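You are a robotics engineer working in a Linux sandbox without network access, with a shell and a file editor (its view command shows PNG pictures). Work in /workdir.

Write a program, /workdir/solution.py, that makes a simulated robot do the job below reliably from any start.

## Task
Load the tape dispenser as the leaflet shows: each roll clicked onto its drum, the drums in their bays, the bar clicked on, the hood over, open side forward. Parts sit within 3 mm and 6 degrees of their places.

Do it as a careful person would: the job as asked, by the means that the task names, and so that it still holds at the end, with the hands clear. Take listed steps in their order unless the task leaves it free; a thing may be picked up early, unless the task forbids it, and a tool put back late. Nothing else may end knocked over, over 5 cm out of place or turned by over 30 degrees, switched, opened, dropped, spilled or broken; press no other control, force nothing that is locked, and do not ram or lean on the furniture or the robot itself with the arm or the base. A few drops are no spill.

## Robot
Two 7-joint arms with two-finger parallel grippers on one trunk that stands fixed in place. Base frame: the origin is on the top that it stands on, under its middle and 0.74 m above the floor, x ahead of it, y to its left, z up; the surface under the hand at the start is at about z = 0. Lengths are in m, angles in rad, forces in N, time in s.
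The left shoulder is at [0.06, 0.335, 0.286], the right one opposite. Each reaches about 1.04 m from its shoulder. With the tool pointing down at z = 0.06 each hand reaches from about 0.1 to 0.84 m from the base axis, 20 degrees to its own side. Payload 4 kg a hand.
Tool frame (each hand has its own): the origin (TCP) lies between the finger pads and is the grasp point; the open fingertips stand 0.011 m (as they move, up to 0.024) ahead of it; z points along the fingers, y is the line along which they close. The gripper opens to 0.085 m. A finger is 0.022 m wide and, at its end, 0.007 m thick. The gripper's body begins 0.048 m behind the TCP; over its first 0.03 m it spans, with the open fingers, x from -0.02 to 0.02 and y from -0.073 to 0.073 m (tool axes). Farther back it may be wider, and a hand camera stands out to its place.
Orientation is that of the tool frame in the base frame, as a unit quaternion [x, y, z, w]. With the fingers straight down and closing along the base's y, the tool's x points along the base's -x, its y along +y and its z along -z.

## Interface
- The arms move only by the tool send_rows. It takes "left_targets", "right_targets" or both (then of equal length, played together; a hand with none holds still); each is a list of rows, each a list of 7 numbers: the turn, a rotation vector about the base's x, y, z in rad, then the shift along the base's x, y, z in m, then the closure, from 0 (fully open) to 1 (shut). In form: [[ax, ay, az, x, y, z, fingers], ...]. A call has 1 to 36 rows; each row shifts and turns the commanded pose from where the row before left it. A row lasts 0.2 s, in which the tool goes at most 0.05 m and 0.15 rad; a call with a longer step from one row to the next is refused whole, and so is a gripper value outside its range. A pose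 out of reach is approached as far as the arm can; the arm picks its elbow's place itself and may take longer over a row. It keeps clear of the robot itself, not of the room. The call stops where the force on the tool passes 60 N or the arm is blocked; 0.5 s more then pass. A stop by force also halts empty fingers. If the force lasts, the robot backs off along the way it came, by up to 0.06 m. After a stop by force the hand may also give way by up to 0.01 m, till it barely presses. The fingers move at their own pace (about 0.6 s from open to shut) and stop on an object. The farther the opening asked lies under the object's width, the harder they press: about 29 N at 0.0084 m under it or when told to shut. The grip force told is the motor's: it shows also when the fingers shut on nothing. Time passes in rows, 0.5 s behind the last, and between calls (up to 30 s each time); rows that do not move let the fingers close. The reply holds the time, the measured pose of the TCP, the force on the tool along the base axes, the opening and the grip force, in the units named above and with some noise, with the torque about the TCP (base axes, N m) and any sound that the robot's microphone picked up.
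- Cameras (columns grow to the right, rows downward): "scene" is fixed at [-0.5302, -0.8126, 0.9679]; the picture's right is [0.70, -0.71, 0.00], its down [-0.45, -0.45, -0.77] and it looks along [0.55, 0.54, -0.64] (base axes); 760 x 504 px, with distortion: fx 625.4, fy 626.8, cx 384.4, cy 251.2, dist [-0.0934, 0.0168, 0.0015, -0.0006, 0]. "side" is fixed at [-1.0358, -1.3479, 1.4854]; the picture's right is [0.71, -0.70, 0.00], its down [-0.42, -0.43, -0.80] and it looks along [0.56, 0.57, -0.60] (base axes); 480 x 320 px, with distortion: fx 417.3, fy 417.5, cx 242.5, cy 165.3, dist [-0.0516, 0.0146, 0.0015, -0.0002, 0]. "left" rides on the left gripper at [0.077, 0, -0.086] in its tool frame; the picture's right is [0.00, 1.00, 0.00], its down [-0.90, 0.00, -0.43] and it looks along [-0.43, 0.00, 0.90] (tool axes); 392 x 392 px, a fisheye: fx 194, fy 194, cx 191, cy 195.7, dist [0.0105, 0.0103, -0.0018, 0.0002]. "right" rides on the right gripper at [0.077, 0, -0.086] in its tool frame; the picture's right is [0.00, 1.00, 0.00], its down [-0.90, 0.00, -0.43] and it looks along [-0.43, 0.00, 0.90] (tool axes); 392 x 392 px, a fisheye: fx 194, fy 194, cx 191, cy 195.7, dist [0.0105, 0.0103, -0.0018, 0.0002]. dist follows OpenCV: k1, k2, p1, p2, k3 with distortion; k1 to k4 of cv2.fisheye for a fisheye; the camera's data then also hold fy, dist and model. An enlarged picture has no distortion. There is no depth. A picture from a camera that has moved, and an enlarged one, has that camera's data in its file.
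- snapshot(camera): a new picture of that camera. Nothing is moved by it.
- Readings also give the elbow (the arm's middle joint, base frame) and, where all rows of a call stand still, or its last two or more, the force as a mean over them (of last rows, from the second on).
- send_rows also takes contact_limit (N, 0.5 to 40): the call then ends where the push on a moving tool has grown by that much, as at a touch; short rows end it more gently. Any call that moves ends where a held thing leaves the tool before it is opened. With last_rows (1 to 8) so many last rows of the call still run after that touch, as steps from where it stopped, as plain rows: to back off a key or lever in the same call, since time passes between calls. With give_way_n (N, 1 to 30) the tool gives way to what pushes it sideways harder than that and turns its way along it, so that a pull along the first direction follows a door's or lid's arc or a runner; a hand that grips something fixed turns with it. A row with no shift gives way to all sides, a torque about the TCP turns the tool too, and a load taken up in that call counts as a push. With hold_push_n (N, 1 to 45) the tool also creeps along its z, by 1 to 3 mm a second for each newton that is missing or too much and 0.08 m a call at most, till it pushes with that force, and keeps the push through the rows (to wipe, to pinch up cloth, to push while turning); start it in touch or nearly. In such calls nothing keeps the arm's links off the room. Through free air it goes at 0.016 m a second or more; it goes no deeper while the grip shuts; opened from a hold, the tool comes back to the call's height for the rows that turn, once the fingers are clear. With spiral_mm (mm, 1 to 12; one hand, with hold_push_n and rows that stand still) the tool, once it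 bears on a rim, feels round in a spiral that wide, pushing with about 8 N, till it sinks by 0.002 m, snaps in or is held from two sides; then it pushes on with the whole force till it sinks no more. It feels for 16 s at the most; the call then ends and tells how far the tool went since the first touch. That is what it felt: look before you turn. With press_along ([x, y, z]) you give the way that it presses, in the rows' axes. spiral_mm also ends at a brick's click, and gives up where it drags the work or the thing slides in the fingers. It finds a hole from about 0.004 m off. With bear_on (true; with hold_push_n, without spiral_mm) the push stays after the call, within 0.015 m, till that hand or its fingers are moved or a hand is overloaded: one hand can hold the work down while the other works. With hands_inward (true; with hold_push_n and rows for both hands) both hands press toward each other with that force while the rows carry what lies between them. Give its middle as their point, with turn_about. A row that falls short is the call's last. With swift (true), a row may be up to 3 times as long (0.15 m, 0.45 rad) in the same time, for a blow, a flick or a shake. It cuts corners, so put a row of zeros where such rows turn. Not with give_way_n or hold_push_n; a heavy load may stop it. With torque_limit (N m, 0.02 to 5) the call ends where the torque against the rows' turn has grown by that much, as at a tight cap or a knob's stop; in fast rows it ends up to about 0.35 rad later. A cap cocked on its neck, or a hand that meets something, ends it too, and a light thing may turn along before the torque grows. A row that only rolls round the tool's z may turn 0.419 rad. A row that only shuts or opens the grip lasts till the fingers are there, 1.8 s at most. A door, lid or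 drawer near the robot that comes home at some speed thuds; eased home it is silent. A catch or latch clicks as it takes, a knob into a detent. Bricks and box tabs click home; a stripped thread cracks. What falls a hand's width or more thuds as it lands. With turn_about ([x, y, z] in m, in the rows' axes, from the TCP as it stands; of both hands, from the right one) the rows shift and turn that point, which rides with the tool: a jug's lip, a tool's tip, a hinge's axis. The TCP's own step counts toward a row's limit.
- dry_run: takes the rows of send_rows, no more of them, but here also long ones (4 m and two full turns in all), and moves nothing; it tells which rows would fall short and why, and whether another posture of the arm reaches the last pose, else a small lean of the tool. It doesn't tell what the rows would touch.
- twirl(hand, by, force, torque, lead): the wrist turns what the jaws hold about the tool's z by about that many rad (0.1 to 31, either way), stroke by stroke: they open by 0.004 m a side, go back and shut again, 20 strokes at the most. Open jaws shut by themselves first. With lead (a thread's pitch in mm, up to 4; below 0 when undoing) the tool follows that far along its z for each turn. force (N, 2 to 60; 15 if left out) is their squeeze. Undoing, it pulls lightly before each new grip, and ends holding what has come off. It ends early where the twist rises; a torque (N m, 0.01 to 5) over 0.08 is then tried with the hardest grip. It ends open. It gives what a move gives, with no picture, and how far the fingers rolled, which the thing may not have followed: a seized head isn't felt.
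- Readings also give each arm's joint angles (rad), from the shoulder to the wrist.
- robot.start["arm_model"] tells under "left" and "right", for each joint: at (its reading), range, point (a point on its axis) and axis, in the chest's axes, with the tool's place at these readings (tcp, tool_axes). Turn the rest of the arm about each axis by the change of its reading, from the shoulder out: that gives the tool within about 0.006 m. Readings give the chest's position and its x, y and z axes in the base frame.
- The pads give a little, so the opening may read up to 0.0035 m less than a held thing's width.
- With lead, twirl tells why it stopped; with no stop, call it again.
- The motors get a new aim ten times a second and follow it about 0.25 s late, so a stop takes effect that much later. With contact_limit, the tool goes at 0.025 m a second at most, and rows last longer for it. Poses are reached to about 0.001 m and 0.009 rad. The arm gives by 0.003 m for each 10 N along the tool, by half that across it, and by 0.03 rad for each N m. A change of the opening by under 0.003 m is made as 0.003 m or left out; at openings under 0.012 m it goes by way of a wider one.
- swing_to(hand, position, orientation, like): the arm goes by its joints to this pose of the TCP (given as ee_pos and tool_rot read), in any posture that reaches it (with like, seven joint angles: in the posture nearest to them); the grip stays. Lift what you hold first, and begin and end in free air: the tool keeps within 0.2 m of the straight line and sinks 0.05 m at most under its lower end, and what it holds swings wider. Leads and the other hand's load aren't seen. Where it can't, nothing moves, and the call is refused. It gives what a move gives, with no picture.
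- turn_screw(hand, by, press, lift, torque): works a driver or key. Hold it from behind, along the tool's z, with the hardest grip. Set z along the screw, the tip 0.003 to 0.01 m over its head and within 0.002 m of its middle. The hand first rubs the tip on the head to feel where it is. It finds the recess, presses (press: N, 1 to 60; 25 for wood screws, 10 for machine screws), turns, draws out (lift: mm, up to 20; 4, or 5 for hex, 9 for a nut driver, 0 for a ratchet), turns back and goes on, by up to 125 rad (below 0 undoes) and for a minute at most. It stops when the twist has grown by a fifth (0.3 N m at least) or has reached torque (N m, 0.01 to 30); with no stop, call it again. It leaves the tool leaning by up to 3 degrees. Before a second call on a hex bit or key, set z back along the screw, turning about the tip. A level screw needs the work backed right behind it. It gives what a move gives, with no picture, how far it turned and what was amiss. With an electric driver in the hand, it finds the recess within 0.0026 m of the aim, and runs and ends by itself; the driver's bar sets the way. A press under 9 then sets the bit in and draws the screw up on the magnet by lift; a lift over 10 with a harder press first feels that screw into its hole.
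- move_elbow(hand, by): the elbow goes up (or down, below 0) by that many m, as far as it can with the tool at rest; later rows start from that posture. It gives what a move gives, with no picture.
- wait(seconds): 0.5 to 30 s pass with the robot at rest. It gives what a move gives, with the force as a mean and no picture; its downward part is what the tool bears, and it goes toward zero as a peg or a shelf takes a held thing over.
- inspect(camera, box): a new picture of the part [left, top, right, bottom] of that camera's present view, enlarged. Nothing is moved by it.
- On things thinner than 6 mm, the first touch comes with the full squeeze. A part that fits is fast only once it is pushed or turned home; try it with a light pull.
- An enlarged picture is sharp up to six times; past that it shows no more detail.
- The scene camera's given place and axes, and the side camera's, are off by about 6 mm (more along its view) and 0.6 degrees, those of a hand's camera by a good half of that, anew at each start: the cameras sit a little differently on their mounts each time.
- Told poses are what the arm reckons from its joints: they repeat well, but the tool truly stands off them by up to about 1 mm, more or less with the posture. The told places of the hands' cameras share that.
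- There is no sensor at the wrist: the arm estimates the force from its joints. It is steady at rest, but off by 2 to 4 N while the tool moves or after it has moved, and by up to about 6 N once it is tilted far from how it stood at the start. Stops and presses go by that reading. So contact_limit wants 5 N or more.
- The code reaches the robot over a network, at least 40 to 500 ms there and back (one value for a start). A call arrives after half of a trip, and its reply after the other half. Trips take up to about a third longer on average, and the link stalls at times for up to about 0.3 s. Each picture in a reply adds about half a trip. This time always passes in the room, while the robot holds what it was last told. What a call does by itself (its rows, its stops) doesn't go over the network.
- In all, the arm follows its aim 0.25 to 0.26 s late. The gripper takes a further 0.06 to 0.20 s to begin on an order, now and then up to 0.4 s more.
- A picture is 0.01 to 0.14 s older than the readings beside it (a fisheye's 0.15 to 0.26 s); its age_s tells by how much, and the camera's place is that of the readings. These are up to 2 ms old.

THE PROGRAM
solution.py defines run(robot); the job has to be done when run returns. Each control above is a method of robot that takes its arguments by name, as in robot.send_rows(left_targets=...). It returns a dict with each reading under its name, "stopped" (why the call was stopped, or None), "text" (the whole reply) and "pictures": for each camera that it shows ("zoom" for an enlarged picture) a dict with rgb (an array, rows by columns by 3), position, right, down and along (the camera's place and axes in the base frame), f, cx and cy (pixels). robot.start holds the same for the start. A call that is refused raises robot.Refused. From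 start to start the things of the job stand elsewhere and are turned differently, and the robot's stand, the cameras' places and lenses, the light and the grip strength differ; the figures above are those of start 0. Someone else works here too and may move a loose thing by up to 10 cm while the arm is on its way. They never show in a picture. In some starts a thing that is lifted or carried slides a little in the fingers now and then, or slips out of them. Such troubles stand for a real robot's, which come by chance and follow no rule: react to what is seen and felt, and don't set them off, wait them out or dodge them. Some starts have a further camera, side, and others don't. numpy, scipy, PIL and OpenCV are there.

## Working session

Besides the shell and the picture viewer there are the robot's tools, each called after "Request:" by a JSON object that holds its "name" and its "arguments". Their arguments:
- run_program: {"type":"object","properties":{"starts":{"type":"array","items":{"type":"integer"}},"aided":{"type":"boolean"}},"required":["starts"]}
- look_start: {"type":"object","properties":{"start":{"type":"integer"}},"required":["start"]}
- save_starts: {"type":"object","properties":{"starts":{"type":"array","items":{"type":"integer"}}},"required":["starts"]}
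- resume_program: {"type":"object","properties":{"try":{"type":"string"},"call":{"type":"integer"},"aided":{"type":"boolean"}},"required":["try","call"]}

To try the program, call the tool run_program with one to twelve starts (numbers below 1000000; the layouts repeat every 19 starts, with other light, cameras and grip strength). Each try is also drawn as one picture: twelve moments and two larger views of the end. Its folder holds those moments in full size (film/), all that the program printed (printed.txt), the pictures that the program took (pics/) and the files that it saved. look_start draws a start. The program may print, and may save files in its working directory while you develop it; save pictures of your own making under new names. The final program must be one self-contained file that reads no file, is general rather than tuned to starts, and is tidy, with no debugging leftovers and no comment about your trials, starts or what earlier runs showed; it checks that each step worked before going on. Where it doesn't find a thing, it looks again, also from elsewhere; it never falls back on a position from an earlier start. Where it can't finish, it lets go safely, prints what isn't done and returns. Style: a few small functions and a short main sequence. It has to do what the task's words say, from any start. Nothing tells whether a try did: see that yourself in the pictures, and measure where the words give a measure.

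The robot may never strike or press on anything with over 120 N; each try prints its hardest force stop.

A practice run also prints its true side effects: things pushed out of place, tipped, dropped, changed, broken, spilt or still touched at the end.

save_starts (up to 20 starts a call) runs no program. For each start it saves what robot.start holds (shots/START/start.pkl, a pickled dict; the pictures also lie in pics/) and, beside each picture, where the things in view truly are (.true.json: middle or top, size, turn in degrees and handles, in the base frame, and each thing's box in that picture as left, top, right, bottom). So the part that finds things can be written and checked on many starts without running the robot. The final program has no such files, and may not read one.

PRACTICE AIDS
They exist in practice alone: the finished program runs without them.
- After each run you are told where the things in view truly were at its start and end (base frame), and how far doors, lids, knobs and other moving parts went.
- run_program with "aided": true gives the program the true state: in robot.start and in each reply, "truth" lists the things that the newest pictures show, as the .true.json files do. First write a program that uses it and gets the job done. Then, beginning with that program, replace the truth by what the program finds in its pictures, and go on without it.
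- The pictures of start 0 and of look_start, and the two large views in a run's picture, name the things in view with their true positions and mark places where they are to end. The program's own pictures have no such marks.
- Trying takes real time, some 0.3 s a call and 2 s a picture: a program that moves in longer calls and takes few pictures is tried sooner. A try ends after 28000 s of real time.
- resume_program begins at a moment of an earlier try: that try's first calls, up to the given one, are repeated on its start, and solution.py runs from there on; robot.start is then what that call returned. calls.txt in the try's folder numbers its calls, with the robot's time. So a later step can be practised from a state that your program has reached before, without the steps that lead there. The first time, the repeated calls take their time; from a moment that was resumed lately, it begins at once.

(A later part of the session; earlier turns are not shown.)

```bash
cd /workdir && wc -l src/* && cut -c1-210 runs/008_start0/log.txt | grep -v "^.\{8\}travel" | head -170
```

```text
  272 src/a_shapes.py
  110 src/b_arm.py
  151 src/c_vision.py
   96 src/d_search.py
   91 src/e_things.py
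  243 src/f_hand.py
  305 src/g_look.py
  319 src/h_job.py
 1587 total
   44.7   cands [(0.305, 0.6, 0.03), (0.164, 0.71, 0.04), (0.159, 0.71, 0.08), (0.157, 0.48, 0.08)] 7.4s
   44.7   fit#1 leaflet r8 share 0.56 d [ 2.87 16.83 -1.37] 0.4deg err [-0.13  0.83 -1.37] tilt 0.3/0 yaw -93.3/-93.0 0.3s
   44.7   fit#2 leaflet r8 share 0.20 d [-1.81  2.32 -0.62] 1.3deg err [103.19  -1.68  -0.62] tilt 0.1/0 yaw 86.9/-93.0 0.3s
   44.7   fit#3 leaflet r8 share 0.15 d [4.4  3.44 0.09] 3.2deg err [109.4   39.44   0.09] tilt 0.4/0 yaw 88.9/-93.0 0.3s
   44.7   fit#4 leaflet r8 share 0.18 d [2.73 4.92 0.05] 1.1deg err [-124.27   36.92    0.05] tilt 0.8/0 yaw 75.3/-93.0 0.3s
   44.7   fit#5 leaflet r8 share 0.17 d [ 1.97 -1.15  0.18] 3.6deg err [110.97  78.85   0.18] tilt 0.2/0 yaw 89.3/-93.0 0.3s
   44.7   fit#6 leaflet r8 share 0.19 d [ 2.76 -4.07  0.01] 2.5deg err [ 91.76 159.93   0.01] tilt 0.1/0 yaw 13.4/-93.0 0.3s
   44.7   cands [(0.22, 0.24, -0.0), (0.025, 0.24, 0.13), (0.02, 0.13, -0.1), (0.016, 0.4, 0.06)] 7.8s
   44.7   fit#7 dispenser r8 share 0.40 d [ 0.25  0.6  -5.84] 1.4deg err [ 0.25  0.6  -5.84] tilt 0.2/0 yaw 167.9/168.0 0.5s
   44.7   fit#8 dispenser r8 share 0.08 d [ 28.29 -30.38  -0.23] 19.5deg err [ 20.29 105.62  -0.23] tilt 0.0/0 yaw -71.8/168.0 0.5s
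   44.7   fit#9 dispenser r8 share 0.06 d [-0.42 -1.05  0.62] 1.1deg err [-112.42  -93.05    0.62] tilt 0.1/0 yaw -143.9/168.0 0.5s
   44.7   fit#10 dispenser r8 share 0.05 d [ 49.   -19.08   0.6 ] 16.5deg err [201.    48.92   0.6 ] tilt 0.1/0 yaw -40.6/168.0 0.6s
   44.7   fit#11 dispenser r8 share 0.11 d [ 3.79 -5.89  0.83] 4.4deg err [ 371.79 -969.89    0.83] tilt 0.2/0 yaw -173.6/168.0 0.3s
   44.7   fit#12 dispenser r8 share 0.10 d [11.35 14.43 -1.12] 10.9deg err [ 383.35 -829.57   -1.12] tilt 0.2/0 yaw -13.6/168.0 0.3s
   44.7 calibrate left
   68.2   fit#13 dispenser l1 share 0.71 d [ 0.71 -1.94  0.99] 0.5deg err [ 0.96 -1.34 -4.84] tilt 0.3/0 yaw 167.8/168.0 0.1s
   68.2   fit#14 dispenser l1 share 0.19 d [ 0.56 -2.15 -0.12] 0.2deg err [ 0.81 -1.56 -5.96] tilt 0.1/0 yaw -12.1/168.0 0.1s
   73.5   fit#15 dispenser l1 share 0.60 d [-0.59 -1.53  1.02] 0.5deg err [ 0.37 -2.87 -3.82] tilt 0.3/0 yaw 167.7/168.0 0.1s
   80.9   fit#16 dispenser l1 share 0.67 d [ 1.05  3.44 -2.78] 0.2deg err [ 1.42  0.57 -6.61] tilt 0.4/0 yaw 167.9/168.0 0.1s
   85.9   fit#17 dispenser l1 share 0.62 d [2.37 0.81 4.23] 0.6deg err [ 3.8   1.39 -2.38] tilt 0.1/0 yaw 167.7/168.0 0.1s
   92.9   fit#18 dispenser l1 share 0.70 d [-7.85 -1.35 -1.43] 0.4deg err [-4.05  0.04 -3.81] tilt 0.2/0 yaw 167.7/168.0 0.1s
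   92.9  -> calibrate [-0.21  1.81 -4.31] [ 0.09 -0.2   0.17]
   92.9 calibrate right
  100.0   fit#19 dispenser r1 share 0.68 d [ 4.72 -6.49  3.75] 0.4deg err [ 5.09 -6.51  3.15] tilt 0.3/0 yaw 167.7/168.0 0.1s
  106.9   fit#20 dispenser r1 share 0.72 d [-5.57 13.38  0.74] 0.6deg err [-0.49  6.87  3.89] tilt 0.4/0 yaw 167.8/168.0 0.1s
  114.5   fit#21 dispenser r1 share 0.61 d [ -5.83 -12.17  -3.36] 0.7deg err [-6.32 -5.3   0.53] tilt 0.3/0 yaw 167.4/168.0 0.1s
  122.9   fit#22 dispenser r1 share 0.63 d [ 9.94 10.71  2.63] 0.5deg err [3.62 5.41 3.16] tilt 0.4/0 yaw 167.5/168.0 0.1s
  126.7   fit#23 dispenser r1 share 0.74 d [ 2.93 -7.67  1.98] 0.7deg err [ 6.55 -2.26  5.14] tilt 0.4/0 yaw 167.7/168.0 0.1s
  126.7  -> calibrate [3.68 1.14 6.59] [0.01 0.17 0.07]
  140.8   cands [(0.376, 0.61, 0.53), (0.088, 0.56, 0.57), (0.057, 0.65, 0.58), (0.054, 0.36, 0.27)] 2.1s
  140.8   cands [(0.362, 0.39, 0.32), (0.207, 0.37, 0.24), (0.194, 0.41, 0.39), (0.095, 0.62, 0.68)] 3.1s
  140.8 study board [0.39 0.32 0.01]
  150.4   fit#24 board l1 share 0.88 d [ 0.71 -1.09  0.43] 0.5deg err [-0.29  0.91  0.43] tilt 0.0/0 yaw 74.4/-105.0 0.1s
  150.4  -> study True
  150.4   cands [(0.225, 0.4, -0.31), (0.08, -0.08, -0.88), (0.071, 0.46, -0.65), (0.059, -0.04, -0.05)] 5.5s
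  150.4 study hood [ 0.4  -0.31  0.07]
  160.4   fit#25 hood l2 share 0.50 d [-1.   -1.08 -0.76] 1.7deg err [ 1.    0.92 -1.26] tilt 0.9/0 yaw 83.4/-96.0 0.2s
  160.4   fit#26 hood l2 share 0.58 d [-1.34 -1.07 -0.77] 1.5deg err [ 0.66  0.93 -1.27] tilt 0.4/0 yaw -96.5/-96.0 0.1s
  160.4  -> study True
  160.4   cands [(0.522, 0.17, -0.47), (0.168, 0.22, -0.1), (0.132, 0.12, 0.03), (0.131, 0.26, 0.1)] 0.7s
  160.4 study bar [ 0.17 -0.47  0.01]
  160.4   fit#27 bar r1 share 0.88 d [-0.52  4.58 -0.56] 1.2deg err [-0.52  0.58 -0.56] tilt 0.6/0 yaw 136.0/-44.0 0.1s
  160.4  -> study True
  160.4   cands [(0.221, 0.42, 0.42), (0.038, 0.37, 0.4), (0.031, 0.6, 0.62), (0.03, 0.59, 0.46)] 4.0s
  160.4 study yellow drum [0.42 0.42 0.02]
  169.9   fit#28 yellow drum l1 share 0.78 d [-1.   -1.63  2.97] 3.3deg err [-1.    2.37 -1.03] tilt 0.2/0 yaw 29.4/-105.0 0.1s
  169.9  -> study True
  169.9   cands [(0.574, 0.22, 0.46), (0.404, 0.19, 0.22), (0.193, 0.16, -0.23), (0.042, -0.04, -0.66)] 0.0s
  169.9 study 12 mm roll [0.22 0.46 0.01]
  169.9   fit#29 12 mm roll l1 share 0.76 d [-1.99 -1.07  0.77] 0.7deg err [-1.99  1.93  0.47] tilt 0.4/0 yaw -0.6/-78.0 0.1s
  169.9   fit#30 12 mm roll* l1 share 0.36 d [ 6.17 -5.04 -2.  ] 0.6deg err [ 6.17 -2.04 -2.3 ] tilt 0.6/0 yaw -0.0/-78.0 0.1s
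  169.9   fit#31 12 mm roll* l1 share 0.26 d [17.38 -9.15 -1.97] 0.1deg err [17.38 -6.15 -2.27] tilt 0.1/0 yaw -0.0/-78.0 0.1s
  169.9  -> study True
  169.9   cands [(0.215, 0.39, 0.32), (0.018, 0.43, 0.32), (0.013, 0.69, 0.45), (0.011, 0.46, 0.37)] 2.5s
  169.9 study red drum [0.39 0.32 0.02]
  176.2   fit#32 red drum l1 share 0.84 d [ 0.39 -0.92  1.37] 3.3deg err [-0.61  1.08 -2.63] tilt 0.1/0 yaw 29.4/-105.0 0.1s
  176.2  -> study True
  176.2   cands [(0.476, 0.2, 0.22), (0.321, 0.22, 0.45), (0.265, 0.16, -0.24), (0.043, -0.02, -0.25)] 0.0s
  176.2 study 24 mm roll [0.2  0.22 0.01]
  179.9   fit#33 24 mm roll l1 share 0.90 d [-2.33 -0.04  0.67] 0.1deg err [-0.33  0.96  0.37] tilt 0.1/0 yaw 0.0/33.0 0.1s
  179.9   fit#34 24 mm roll* l1 share 0.51 d [ 1.43  1.09 -0.04] 0.0deg err [ 3.43  2.09 -0.34] tilt 0.0/0 yaw -0.0/33.0 0.1s
  179.9   fit#35 24 mm roll* l1 share 0.44 d [-1.51  1.06 -2.01] 0.2deg err [ 0.49  2.06 -2.31] tilt 0.2/0 yaw 0.0/33.0 0.1s
  179.9  -> study True
  179.9   cands [(0.158, 0.36, 0.22), (0.022, 0.52, -0.86), (0.022, 0.6, -0.86), (0.019, 0.47, -0.86)] 2.7s
  179.9 study blue drum [0.36 0.22 0.03]
  186.1   fit#36 blue drum l1 share 0.77 d [2.18 0.6  4.39] 3.3deg err [0.18 0.6  0.39] tilt 0.2/0 yaw 29.4/-105.0 0.1s
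  186.1  -> study True
  186.1   cands [(0.408, 0.17, -0.23), (0.303, 0.2, 0.22), (0.175, 0.23, 0.45), (0.036, -0.01, -0.24)] 0.0s
  186.1 study 36 mm roll [ 0.17 -0.23  0.02]
  190.1   fit#37 36 mm roll l1 share 0.97 d [-0.79 -1.87  0.42] 0.1deg err [0.21 1.13 0.12] tilt 0.1/0 yaw -0.0/-107.0 0.1s
  190.1   fit#38 36 mm roll* l1 share 0.44 d [ 4.79 -3.4   0.18] 0.0deg err [ 5.79 -0.4  -0.12] tilt 0.0/0 yaw -0.0/-107.0 0.1s
  190.1   fit#39 36 mm roll* l1 share 0.48 d [ 3.09 -1.58  0.26] 0.0deg err [ 4.09  1.42 -0.04] tilt 0.0/0 yaw 0.0/-107.0 0.1s
  190.1  -> study True
  190.1   offsets yellow drum 1.7 -1.4 0.2
  190.1   offsets yellow drum 1.7 -1.4 0.2
  190.1   offsets 12 mm roll 202.0 -21.5 0.2
  190.1 pick 12 mm roll
  202.4   fit#40 12 mm roll l1 share 0.89 d [ 0.47 -1.97 -0.38] 0.5deg err [-1.53 -0.04  0.08] tilt 0.6/0 yaw -0.8/-78.0 0.1s
  205.0   fit#41 12 mm roll l1 share 0.89 d [-0.04  0.31  0.32] 0.2deg err [-1.56  0.27  0.4 ] tilt 0.5/0 yaw -0.8/-78.0 0.1s
  208.2   hold off [ 0.23  0.49 -0.41] [-0.67  0.59  0.04  2.34  0.19  0.46  0.27]
  209.5   width 7.6 28.6
  213.6 put 12 mm roll left
  217.2   fit#42 12 mm roll l1 share 0.87 d [-3.13  0.7   0.43] 1.5deg err [-0.86  0.9  -0.67] tilt 1.3/1 yaw -31.8/-111.0 0.1s
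  217.2   fit#43 yellow drum l1 share 0.83 d [-0.24 -1.12  0.82] 0.3deg err [-1.24  1.25 -0.22] tilt 0.4/0 yaw 29.5/-105.0 0.1s
  223.3   fit#44 12 mm roll l1 share 0.92 d [-1.18  0.65 -0.76] 0.5deg err [-2.71  1.49 -1.22] tilt 0.1/1 yaw -30.7/-110.0 0.1s
  223.3   fit#45 yellow drum l1 share 0.70 d [-0.02  0.3   0.27] 0.2deg err [-1.26  1.55  0.06] tilt 0.6/0 yaw 29.6/-105.0 0.1s
  227.2 sink off [-0.08  0.14 13.59] [-0.05 -0.15  0.1 ]
  229.6  -> sink off [-0.18  0.34  0.29] [-0.37  0.01  0.15] F [-0.2, -0.6, 3.6]
  233.9   fit#46 12 mm roll l1 share 0.92 d [ 0.08 -0.72 -4.55] 0.4deg err [-1.13  0.86  0.51] tilt 0.3/0 yaw -30.7/-110.0 0.1s
  233.9  -> put click False
  233.9   offsets 12 mm roll 0.7 -4.5 0.3
  233.9 press_roll yellow drum
  239.2   fit#47 yellow drum l1 share 0.84 d [ 0.76 -0.19  0.68] 0.3deg err [-0.5   1.36  0.74] tilt 0.5/0 yaw 29.6/-105.0 0.1s
  241.0 sink off [-0.51 -0.06  6.72] [-0.14  0.05 -0.14]
  242.6  -> sink off [-0.01  0.24 -0.08] [-0.04 -0.08  0.31] F [-0.5, -2.0, 5.1]
  244.4    ! send_rows  snap 
  245.4    ! send_rows stopped in row 3 (left hand): the held thing left the tool; the commanded pose is now the   
  246.8  -> press_roll click True
  246.8   offsets loaded yellow drum 461.0 -46.5 90.6
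  246.8 pick loaded yellow drum
  251.5   fit#48 loaded yellow drum l1 share 0.87 d [ 0.24 -0.19 -0.5 ] 0.2deg err [-0.25  1.17  0.24] tilt 0.4/0 yaw 29.7/-105.0 0.1s
  254.2   fit#49 loaded yellow drum l1 share 0.86 d [-0.43  0.32  0.16] 0.2deg err [-0.68  1.49  0.4 ] tilt 0.6/0 yaw 29.8/-105.0 0.1s
  257.3   hold off [-0.68 -0.69  0.51] [-0.24  0.56 -0.02  2.1   0.03  0.5   0.47]
  258.6   width 10.1 29.2
  262.6 hand_over left
  269.2   fit#50 loaded yellow drum l1 share 0.70 d [0.56 0.34 1.  ] 0.2deg err [-0.39  0.84  0.26] tilt 45.2/46 yaw 14.9/-130.0 0.1s
  276.6   fit#51 loaded yellow drum r1 share 0.88 d [-0.78 -1.67 -0.15] 0.5deg err [-0.85 -0.66  0.88] tilt 45.5/46 yaw 15.1/-130.0 0.1s
  278.6   fit#52 loaded yellow drum r1 share 0.79 d [-0.18 -1.92 -0.27] 0.9deg err [-0.25 -0.91  0.76] tilt 46.0/46 yaw 15.3/-130.0 0.1s
  281.9   hold off [-0.26 -0.46  0.53] [ 0.47  0.62 -0.04  1.06 -0.77  1.58  0.34]
  283.3   width 10.4 29.0
  286.6 put loaded yellow drum right
  294.1   fit#53 loaded yellow drum r1 share 0.71 d [ 0.58 -1.04  1.09] 1.2deg err [0.52 0.16 1.12] tilt 91.0/91 yaw 78.8/-102.0 0.1s
  294.1   fit#54 dispenser r1 share 0.73 d [0.14 0.44 0.6 ] 0.3deg err [0.16 0.02 0.81] tilt 0.2/0 yaw 167.7/168.0 0.1s
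  302.2   fit#55 loaded yellow drum r1 share 0.76 d [-0.19 -0.21  0.16] 0.1deg err [-0.34 -0.81  1.08] tilt 90.2/90 yaw 77.8/-103.0 0.1s
  302.2   fit#56 dispenser r1 share 0.70 d [ 0.18 -0.35  0.31] 0.1deg err [ 0.34 -0.34  1.12] tilt 0.3/0 yaw 167.7/168.0 0.1s
  302.2 sink off [-0.43  0.01 25.25] [ 0.02 -0.47 -0.02]
  306.7  -> sink off [-0.73 -0.09  0.15] [-0.11 -0.13 -0.03] F [1.7, -0.3, 4.6]
  311.0   fit#57 loaded yellow drum r1 share 0.90 d [-0.71 -0.42  0.16] 1.5deg err [-0.06 -0.26  1.  ] tilt 89.8/90 yaw 77.2/-103.0 0.1s
  311.0  -> put click False
  311.0   offsets loaded yellow drum 0.8 0.2 0.4
  311.0   offsets red drum 0.3 -3.1 0.1
  311.0   offsets red drum 101.9 -3.0 0.1
  311.0   offsets red drum 0.3 -3.1 0.1
  311.0   offsets 24 mm roll 216.7 -32.0 0.2
  311.0 pick 24 mm roll
  317.8   fit#58 24 mm roll r1 share 0.95 d [ 0.38 -1.15  0.61] 0.5deg err [ 0.04 -0.19  0.98] tilt 0.5/0 yaw -0.0/33.0 0.1s
  320.4   fit#59 24 mm roll r1 share 0.89 d [ 0.35 -0.03  0.36] 0.4deg err [ 0.39 -0.22  1.34] tilt 0.6/0 yaw 0.4/33.0 0.1s
  323.6   hold off [-0.43 -0.43  0.94] [ 1.25  0.94 -0.03  1.28  0.03  0.93  0.55]
  324.9   width 7.6 28.6
  329.0 put 24 mm roll right
  337.6   fit#60 24 mm roll r1 share 0.77 d [-1.6  -0.28 -0.9 ] 0.4deg err [-0.99  0.66  0.54] tilt 0.0/1 yaw -120.6/-87.0 0.1s
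  337.6   fit#61 red drum r1 share 0.63 d [-0.56 -0.3   0.7 ] 0.3deg err [-1.17  0.78 -1.93] tilt 0.1/0 yaw 29.6/-105.0 0.1s
  343.7   fit#62 24 mm roll r1 share 0.87 d [-0.99 -0.   -0.65] 0.5deg err [-1.79 -0.15 -0.69] tilt 0.4/1 yaw -119.5/-87.0 0.1s
  343.7   fit#63 red drum r1 share 0.71 d [-0.4   0.25  1.04] 0.2deg err [-1.57  1.04 -0.89] tilt 0.3/0 yaw 29.6/-105.0 0.1s
  345.6 sink off [-0.04  0.3  14.3 ] [-0.15  0.4  -0.16]
  348.3    ! send_rows stopped in row 8 (right hand): the force on the tool changed by as much as was asked; the   
  349.6  -> sink off [-0.04  1.    3.2 ] [ 0.11 -0.21  0.3 ] F [2.4, 1.2, 5.2]
  355.3   fit#64 24 mm roll r1 share 0.28 d [ 0.99 -5.6  -1.15] 3.7deg err [0.39 0.37 3.95] tilt 3.7/21 yaw -121.0/-87.0 0.1s
  355.3   fit#65 24 mm roll r1 share 0.91 d [ 0.2  -5.13 -3.67] 20.2deg err [-0.4   0.84  1.44] tilt 20.4/21 yaw -119.7/-87.0 0.1s
  355.3  -> put click False
  355.3   offsets 24 mm roll 5.1 -3.7 20.1
  355.3 pick 24 mm roll
  366.2   fit#66 24 mm roll l1 share 0.87 d [-0.28  0.93 -1.13] 0.6deg err [-0.67  1.76  0.31] tilt 20.9/21 yaw -120.2/-87.0 0.1s
  368.9   fit#67 24 mm roll l1 share 0.87 d [0.01 0.03 0.43] 0.5deg err [-0.67  1.8   0.74] tilt 21.1/21 yaw -120.5/-87.0 0.1s
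  372.0   hold off [-0.08 -0.69  0.29] [0.19 0.49 0.04 2.17 0.22 0.41 1.22]
  373.2   width 8.1 28.9
  377.3 put 24 mm roll left
  381.7   fit#68 24 mm roll l1 share 0.88 d [-0.11 -0.66 -1.47] 0.9deg err [-0.83  1.83 -3.67] tilt 1.0/1 yaw -135.8/-103.0 0.1s
  381.7   fit#69 red drum l1 share 0.53 d [ 8.41  4.3  -0.09] 1.5deg err [-0.16  0.34 -0.98] tilt 0.2/0 yaw 31.1/-101.0 0.1s
  389.4   fit#70 24 mm roll l1 share 0.85 d [ 0.5   0.14 -1.33] 0.4deg err [-0.47  3.01 -4.87] tilt 0.9/0 yaw -134.0/-101.0 0.1s
  389.4   fit#71 red drum l1 share 0.81 d [-0.02  0.92  0.82] 2.1deg err [-0.19  1.26 -0.16] tilt 0.1/0 yaw 33.2/-101.0 0.1s
  393.2 sink off [-0.77 -0.02 13.29] [-0.08 -0.21 -0.12]
  395.5  -> sink off [ 0.33 -0.02 -0.01] [ 0.23  0.51 -0.07] F [-0.8, -1.4, 3.7]
  399.8   fit#72 24 mm roll l1 share 0.33 d [ 1.54  2.73 -1.89] 3.2deg err [-3.63  5.98  3.95] tilt 2.1/21 yaw -134.3/-98.0 0.1s
  399.8   fit#73 24 mm roll l1 share 0.65 d [ 6.55 -2.88 -3.36] 3.8deg err [1.39 0.37 2.48] tilt 3.9/21 yaw -131.9/-98.0 0.1s
  399.8  -> put click False
  399.8   offsets 24 mm roll 7.2 -3.4 3.8
  399.8 pick 24 mm roll
  406.5   fit#74 24 mm roll l1 share 0.40 d [-0.14  1.05  0.1 ] 0.9deg err [1.25 1.42 2.58] tilt 4.4/21 yaw -131.3/-98.0 0.1s
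  409.1   fit#75 24 mm roll l1 share 0.29 d [-1.04 -0.53  2.13] 0.4deg err [0.2  0.89 4.7 ] tilt 4.7/21 yaw -131.2/-98.0 0.1s
  409.1   fit#76 24 mm roll l1 share 0.88 d [-1.3  -0.06 -1.55] 17.2deg err [-0.05  1.36  1.03] tilt 20.4/21 yaw -136.0/-98.0 0.1s
  412.8   hold off [ 0.35 -0.36  0.29] [ 0.1   0.78 -0.02  1.68  0.09  1.03  1.7 ]
  413.9   width 7.6 28.8
  418.0 put 24 mm roll left
  421.5   fit#77 24 mm roll l1 share 0.89 d [0.52 0.62 0.55] 1.7deg err [-0.68  2.01 -0.98] tilt 1.3/2 yaw -130.8/-93.0 0.1s
  421.5   fit#78 red drum l1 share 0.82 d [ 0.05 -0.52  0.93] 0.3deg err [-0.14  0.74  0.77] tilt 0.4/0 yaw 33.1/-102.0 0.1s
  429.6   fit#79 24 mm roll l1 share 0.94 d [ 0.4   0.68 -0.72] 0.3deg err [-0.68  2.32 -1.7 ] tilt 0.5/1 yaw -131.7/-94.0 0.1s
  429.6   fit#80 red drum l1 share 0.75 d [0.21 0.06 0.21] 0.2deg err [0.07 0.79 0.98] tilt 0.4/0 yaw 33.1/-102.0 0.1s
  431.6 sink off [-0.22  0.18 14.74] [-0.31  0.03  0.21]
  434.2    ! send_rows stopped in row 8 (left hand): the force on the tool changed by as much as was asked; the c  
```

```bash
cd /workdir && cat mk.sh && wc -l src/*.py dev/hook.py && cat src/a_shapes.py src/b_arm.py
```

```text
#!/bin/bash
cd /workdir; if [ "$1" = final ]; then cat src/*.py > solution.py; else cat src/*.py dev/hook.py > solution.py; fi; python3 -m py_compile solution.py && (python3 -m pyflakes solution.py 2>/dev/null | head); wc -l solution.py
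  272 src/a_shapes.py
  110 src/b_arm.py
  151 src/c_vision.py
   96 src/d_search.py
   91 src/e_things.py
  243 src/f_hand.py
  305 src/g_look.py
  319 src/h_job.py
   71 dev/hook.py
 1658 total
"""Loads the tape dispenser: rolls onto drums, drums into their bays, then the bar and the hood.

Every thing has a small solid model. The models are found in the pictures by their edges and
colours, and the same models keep the arms clear of the things. A pose is a 4 x 4 matrix.
"""
import itertools
from collections import namedtuple
from functools import lru_cache

import cv2
import numpy as np
from scipy.optimize import least_squares
from scipy.sparse.csgraph import dijkstra
from scipy.spatial import ConvexHull, cKDTree
from scipy.spatial.distance import cdist
from scipy.spatial.transform import Rotation

MM = 0.001
DEG = np.pi / 180
X, Y, Z = np.eye(3)
RANDOM = np.random.default_rng(0)


class Trouble(Exception):
    """A step didn't work out."""


class Missing(Trouble):
    """A thing can't be found."""


# ---------------------------------------------------------------- poses

def frame(shift=(0, 0, 0), turn=(0, 0, 0)):
    pose = np.eye(4)
    pose[:3, :3] = Rotation.from_rotvec(turn).as_matrix()
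    pose[:3, 3] = shift
    return pose


def spin(angle, axis=Z):
    return frame(turn=angle * np.asarray(axis))


def raised(pose, height):
    return frame(height * Z) @ pose


def axes_frame(y, z, origin=(0, 0, 0)):
    pose = frame(origin)
    pose[:3, :3] = np.column_stack([np.cross(y, z), y, z])
    return pose


def inverse(pose):
    return np.linalg.inv(pose)


def carry(pose, points):
    """The points as one pose, or each of a stack of poses, places them."""
    points = np.asarray(points, float)
    if points.ndim == 1:
        return pose[..., :3, :3] @ points + pose[..., :3, 3]
    return points @ np.swapaxes(pose[..., :3, :3], -1, -2) + pose[..., None, :3, 3]


def unit(v):
    return v / np.maximum(np.linalg.norm(v, axis=-1, keepdims=True), 1e-12)


def turn_between(a, b):
    return Rotation.from_matrix(b[..., :3, :3] @ np.swapaxes(a[..., :3, :3], -1, -2)).as_rotvec()


def apart(a, b):
    """Distance and angle between poses."""
    return (np.linalg.norm(a[..., :3, 3] - b[..., :3, 3], axis=-1),
            np.linalg.norm(turn_between(a, b), axis=-1))


# ---------------------------------------------------------------- solid models (sizes in mm)

def box(x0, x1, y0, y1, z0, z1):
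    return np.array(list(itertools.product((x0, x1), (y0, y1), (z0, z1))), float)


def circle(x, y, radius, z, count=24):
    angle = np.arange(count) * 2 * np.pi / count
    return np.column_stack([x + radius * np.cos(angle), y + radius * np.sin(angle), z + 0 * angle])


def peg(x, y, radius, z0, z1, top=None, count=24):
    return np.vstack([circle(x, y, radius, z0, count), circle(x, y, top or radius, z1, count)])


def slab(x0, x1, outline):
    """An outline in y and z, drawn out along x."""
    return np.array([(x, y, z) for x in (x0, x1) for y, z in outline], float)


def ring_edges(x, y, radius, z):
    points = circle(x, y, radius, z, max(12, int(2 * radius)))
    out = unit(points - (x, y, z))
    return np.stack([points * MM, np.cross(Z, out), 0 * out + Z, out], 1)


def hull_edges(hull, step):
    """Samples along the edges: place, direction and the normals of the two faces."""
    samples = []
    for face, (corners, neighbours) in enumerate(zip(hull.simplices, hull.neighbors)):
        for k, other in enumerate(neighbours):
            n1, n2 = hull.equations[[face, other], :3]
            if face < other and n1 @ n2 < 0.9999:
                a, b = hull.points[np.delete(corners, k)]
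                count = max(1, round(np.linalg.norm(b - a) / step))
                samples += [(a + (b - a) * (i + 0.5) / count, unit(b - a), n1, n2) for i in range(count)]
    return np.array(samples)


def hull_skin(hull, step=4 * MM):
    samples = []
    for a, b, c in hull.points[hull.simplices]:
        count = int(max(np.linalg.norm([b - a, c - a, c - b], axis=1)) / step) + 1
        u, v = np.nonzero(np.add.outer(np.arange(count + 1), np.arange(count + 1)) <= count)
        samples.append(a + np.outer(u / count, b - a) + np.outer(v / count, c - a))
    return np.vstack(samples)


def thinned(points, step):
    """Indices of one point for each cell of a grid."""
    return np.unique(np.floor(points / step + 0.37), axis=0, return_index=True)[1]


def inside(solids, points):
    return np.any([np.all(points @ s[:, :3].T + s[:, 3] < 0, 1) for s in solids], 0)


def hidden(solids, points, eye):
    """Which points have one of the convex solids between them and the eye."""
    covered = np.zeros(len(points), bool)
    for planes in solids:
        height = points @ planes[:, :3].T + planes[:, 3] + 0.3 * MM
        rise = (eye - points) @ planes[:, :3].T
        cross = -height / np.where(np.abs(rise) < 1e-12, 1e-12, rise)
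        enter = np.where(rise < 0, cross, 0).max(1).clip(0)
        covered |= enter < np.where(rise > -1e-12, cross, 1).min(1).clip(None, 1)
    return covered


class Shape:
    """Convex pieces, given by their corners, with rings drawn on them and patches of colour."""

    def __init__(self, pieces, paint, rings=(), drawn=None, clear=(), step=3):
        def hulls(corner_sets):
            return [ConvexHull(corners * MM) for corners in corner_sets]

        def planes(hull):
            return np.unique(hull.equations.round(7), axis=0)

        self.solids = [planes(h) for h in hulls(pieces)]
        every = hulls([*pieces, *clear])
        edges = np.concatenate([hull_edges(h, step * MM) for h in (hulls(drawn) if drawn else every)])
        if not drawn:
            place, _, n1, n2 = edges.transpose(1, 0, 2)
            filled = sum(inside([planes(h) for h in every], place + 0.4 * MM * (i * n1 + j * n2))
                         for i, j in ((1, -1), (1, 1), (-1, 1)))
            edges = edges[filled % 2 == 0]
        self.edges = np.concatenate([edges] + [ring_edges(*ring) for ring in rings])
        skin = np.vstack([hull_skin(h) for h in every])
        self.skin = skin[thinned(skin, 3 * MM)]
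        self.paint = {colour: np.array(points, float) * MM for colour, points in paint.items()}

    def visible(self, eye):
        """The edge samples that show from a place given in the shape's own frame."""
        place, _, n1, n2 = self.edges.transpose(1, 0, 2)
        facing1, facing2 = np.sum(n1 * (eye - place), 1), np.sum(n2 * (eye - place), 1)
        edges = self.edges[(np.sum(n1 * n2, 1) < 0.9) | (facing1 * facing2 < 0)]
        return edges[~hidden(self.solids, edges[:, 0], eye)]


def lattice(xs, ys, z):
    return list(itertools.product(xs, ys, [z]))


ROLL_WIDTH = {"yellow": 12, "red": 24, "blue": 36}
BAY_X = {"yellow": -60, "red": -12, "blue": 48}
AXLE_Y, AXLE_Z = 16, 70
ROLL_OUTER, ROLL_INNER, ROLL_SEAT = 45.5, 38, 13
POST_X, POST_Y, POST_Z = 72, -70, 52
PLATE_Z = 14
HOLES_X, HOLE_FLOOR = (-102, 0, 102), 4
QUARTERS = [spin(k * 90 * DEG) for k in range(4)]


def dispenser_shape():
    pieces = [box(-105, 105, -86, 86, 0, PLATE_Z)]
    for x, web in ((-81, (-7, 0)), (-39, (-1.5, 1.5)), (15, (-1.5, 1.5)), (81, (0, 7))):
        for side in (-1, 1):
            outline = ((5.4, PLATE_Z), (36, PLATE_Z), (17, 84), (10.4, 84), (5.4, 76))
            pieces.append(slab(x - 7, x + 7, [(AXLE_Y + side * y, z) for y, z in outline]))
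        pieces.append(box(x - 7, x + 7, AXLE_Y - 5.4, AXLE_Y + 5.4, PLATE_Z, 65))
        pieces.append(box(x + web[0], x + web[1], AXLE_Y - 5.4, AXLE_Y + 5.4, 65, 76))
    for side in (-1, 1):
        pieces.append(peg(side * POST_X, POST_Y, 6, PLATE_Z, POST_Z))
        pieces.append(peg(side * POST_X, POST_Y, 2.7, POST_Z, 62))
        pieces += [box(side * 88 - 10, side * 88 + 10, y - 2, y + 2, PLATE_Z, 20) for y in (-42, 74.5)]
    dots = {"yellow": -61, "red": -12, "blue": 49}
    paint = {"teal": lattice(range(-96, 97, 24), (-78, -34, 16, 64), PLATE_Z)}
    return Shape(pieces, paint, rings=[(x, -51, 8.5, PLATE_Z) for x in dots.values()], step=4)


def drum_pieces(width):
    top = ROLL_SEAT + width
    spoke = slab(-2, 2, ((0, ROLL_SEAT), (37.5, ROLL_SEAT), (37.5, top - 4), (34.5, top), (0, top)))
    arms = [carry(turn, piece) for turn in QUARTERS for piece in (spoke, box(-5, 5, 0, 43, 10, ROLL_SEAT))]
    return [peg(0, 0, 5, 0, top + 13), peg(0, 0, 10, 10, top)] + arms


def drum_paint(colour):
    top = ROLL_SEAT + ROLL_WIDTH[colour]
    return {colour: [carry(turn, (r, 0, top - 1)) for turn in QUARTERS for r in (6, 14, 22, 30)]}


def roll_pieces(z0, z1):
    rims = [circle(0, 0, r, z) for r in (ROLL_INNER + 0.6, ROLL_OUTER - 0.3) for z in (z0 + 0.3, z1 - 0.3)]
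    return [np.vstack([rim[[k - 1, k]] for rim in rims]) for k in range(24)]


def roll_shape(width, z=0):
    return Shape(roll_pieces(z, z + width), {"cream": circle(0, 0, 41.7, z + width)},
                 rings=[(0, 0, ROLL_INNER, z), (0, 0, ROLL_INNER, z + width)],
                 drawn=[peg(0, 0, ROLL_OUTER, z, z + width, count=64)])


def loaded_shape(colour):
    shape = Shape(drum_pieces(ROLL_WIDTH[colour]), drum_paint(colour), step=2.5)
    roll = roll_shape(ROLL_WIDTH[colour], ROLL_SEAT)
    shape.solids += roll.solids
    shape.edges = np.concatenate([shape.edges, roll.edges])
    shape.skin = np.vstack([shape.skin, roll.skin])
    shape.paint.update(roll.paint)
    return shape


def bar_shape():
    return Shape([box(-88, 88, -8, 8, -6, 6)], {"steel": lattice(range(-56, 57, 14), [0], 6)},
                 rings=[(x, 0, 3, z) for x in (-POST_X, POST_X) for z in (-6, 6)])


def hood_shape():
    plates = [box(-89, 89, -55, 55, 109, 112), box(-89, 89, 52, 55, 0, 109), box(-89, 89, -55, -52, 78, 109)]
    ends = [box(-92, -89, -55, 55, 0, 112), box(89, 92, -55, 55, 0, 112)]
    return Shape([peg(0, 0, 11.5, 112, 115), peg(0, 0, 9.5, 115, 135)],
                 {"black": [*circle(0, 0, 4, 132, 6), *circle(0, 0, 4, 122, 6)]}, clear=plates + ends)


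def board_shape():
    paint = {"wood": lattice((-140, -70, -35, 35, 70, 140), (-36, -18, 18, 36), PLATE_Z)}
    return Shape([box(-150, 150, -48, 48, 0, PLATE_Z)], paint,
                 rings=[(x, 0, 5.3, PLATE_Z) for x in HOLES_X], step=5)


def leaflet_shape():
    sheet = [(x, -96 + 148 * k, 265 * k) for x in range(-180, 181, 40) for k in (0.12, 0.36, 0.6, 0.84)]
    return Shape([slab(-210, 210, ((-96, 0), (52, 266), (96, 0)))], {"cream": sheet}, step=10)


def carton_shape():
    return Shape([box(-100, 100, -55, 55, 0, 110)], {"wood": lattice(range(-80, 81, 40), (-40, 0, 40), 110)},
                 step=6)


# ---------------------------------------------------------------- the robot's body

SIDES = ("left", "right")
OPEN = 0.085
PAD_HALF = 0.011


def tip_reach(opening):
    """How far the fingertips stand ahead of the TCP."""
    return 0.011 + np.sqrt(0.0567 ** 2 - (opening / 2 - 0.0055) ** 2) - 0.043


def box_balls(x0, x1, y0, y1, z0, z1, radius):
    """Balls (x, y, z, radius) that fill a box given in mm."""
    spans = [np.linspace(a + radius, b - radius, int(np.ceil((b - a - 2 * radius) / (1.5 * radius))) + 1)
             if b - a > 2 * radius else [(a + b) / 2] for a, b in ((x0, x1), (y0, y1), (z0, z1))]
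    return np.array(list(itertools.product(*spans, [radius]))) * MM


def rod_balls(a, b, radius, count):
    """Balls along the line from a to b, or along each of many such lines."""
    centres = a[..., None, :] + np.linspace(0, 1, count)[:, None] * (b - a)[..., None, :]
    return np.concatenate([centres, np.full((*centres.shape[:-1], 1), radius)], -1)


@lru_cache(maxsize=None)
def hand_balls(opening):
    gap, tip = opening / 2 / MM, tip_reach(opening) / MM
    finger = np.vstack([box_balls(-12, 12, gap - 0.5, gap + 8, tip - 16, tip + 0.5, 4.3),
                        box_balls(-12.5, 12.5, gap - 0.5, gap + 13.5, tip - 42, tip - 7, 7),
                        box_balls(-16, 16, gap, gap + 31, tip - 64, tip - 33, 13),
                        box_balls(-22, 22, 0, 64 + gap / 4, -98, -42, 22)])
    return np.vstack([finger, finger * (1, -1, 1, 1), box_balls(-40, 40, -40, 40, -190, -80, 40),
                      box_balls(-57, -25, -28, 28, -122, -78, 16), box_balls(30, 98, -26, 26, -116, -80, 18),
                      box_balls(30, 78, -48, 48, -168, -132, 18)])


def placed_balls(pose, balls):
    centres = carry(pose, balls[:, :3])
    return np.concatenate([centres, np.broadcast_to(balls[:, 3:], (*centres.shape[:-1], 1))], -1)


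MAST = np.vstack([box_balls(-58, 58, -58, 58, -30, 110, 58), box_balls(-130, 90, -45, 45, 60, 130, 35),
                  rod_balls(np.array([0.01, 0, 0.1]), np.array([-0.21, 0, 0.95]), 0.03, 30),
                  box_balls(-260, -120, -80, 80, 850, 980, 60)])


class Chain:
    """Kinematics of one arm, for many postures at once."""

    def __init__(self, start, side):
        model = start["arm_model"][side]
        chest = axes_frame(*np.array(start["chest axes"])[1:], start["chest position"])
        self.zero, self.limits = np.array(model["at"]), np.array(model["range"])
        self.points = carry(chest, model["point"])
        self.axes = unit(np.array(model["axis"]) @ chest[:3, :3].T)
        self.cross = np.cross(np.eye(3), self.axes[:, None])
        self.tool = chest @ axes_frame(*unit(np.array(model["tool_axes"]))[1:], model["tcp"])
        self.column = rod_balls(self.points[0] * (1, 1, 0), self.points[1] + 0.02 * Z, 0.06, 10)

    def forward(self, joints):
        """Tool poses, and a point and the axis of each joint."""
        turn = (np.atleast_2d(joints) - self.zero)[..., None, None]
        steps = np.eye(3) + np.sin(turn) * self.cross + (1 - np.cos(turn)) * (self.cross @ self.cross)
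        link = np.tile(np.eye(4), (len(turn), 1, 1))
        points, axes = [], []
        for k in range(7):
            points.append(carry(link, self.points[k]))
            axes.append(link[:, :3, :3] @ self.axes[k])
            link[:, :3, :3] = link[:, :3, :3] @ steps[:, k]
            link[:, :3, 3] = points[-1] - link[:, :3, :3] @ self.points[k]
        return link @ self.tool, np.stack(points, 1), np.stack(axes, 1)

    def facing(self, bearing, lean=0.3, bend=1.7):
        """Elbow-up postures toward these bearings, with the tool pointing down."""
        bearing = np.atleast_1d(bearing)
        joints = np.tile([0, lean, 0, bend, 0, np.pi - lean - bend, 0.0], (len(bearing), 1))
        joints[:, 0] = bearing * self.axes[0, 2]
        return joints

    def solve(self, poses, joints=None):
        """Postures with the elbow up that reach the poses, and which of them do."""
        if joints is None:
            wrist = carry(poses, -0.31 * Z) - self.points[0]
            joints = self.facing(np.arctan2(wrist[:, 1], wrist[:, 0]).clip(-2.6, 2.6))
            tool, _, axes = self.forward(joints)
            joints[:, 6] = np.arctan2(np.sum(np.cross(tool[:, :3, 1], poses[:, :3, 1]) * axes[:, 6], 1),
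                                      np.sum(tool[:, :3, 1] * poses[:, :3, 1], 1))
        joints = np.array(np.broadcast_to(joints, (len(poses), 7)))
        for rounds_left in range(28, 0, -1):
            tool, points, axes = self.forward(joints)
            miss = np.hstack([poses[:, :3, 3] - tool[:, :3, 3], 0.3 * turn_between(tool, poses)])
            rates = np.concatenate([np.cross(axes, tool[:, None, :3, 3] - points), 0.3 * axes], 2)
            drift = np.outer(-0.3 * joints[:, 2] * (rounds_left > 5), np.eye(7)[2])
            wanted = miss - np.einsum("nj,nji->ni", drift, rates)
            damped = np.swapaxes(rates, 1, 2) @ rates + 2e-4 * np.eye(6)
            step = drift + (rates @ np.linalg.solve(damped, wanted[..., None]))[..., 0]
            joints += step / np.maximum(1, np.abs(step).max(1, keepdims=True) / 0.4)
            joints[:, 6] = (joints[:, 6] + np.pi) % (2 * np.pi) - np.pi
            joints[:, :6] = joints[:, :6].clip(self.limits[:6, 0] + 0.04, self.limits[:6, 1] - 0.04)
        return joints, (np.linalg.norm(miss, axis=1) < 0.5 * MM) & (np.abs(joints[:, 6]) < 2.9)

    def balls(self, joints, carried):
        """The moving links, then the balls that ride with the tool."""
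        tool, points, _ = self.forward(joints)
        shoulder, elbow, wrist = points[:, 1], points[:, 3], points[:, 5]
        return np.concatenate([rod_balls(shoulder, elbow, 0.064, 10)[:, 2:], rod_balls(elbow, wrist, 0.058, 8),
                               rod_balls(wrist, carry(tool, -0.19 * Z), 0.05, 4), placed_balls(tool, carried)], 1)
```

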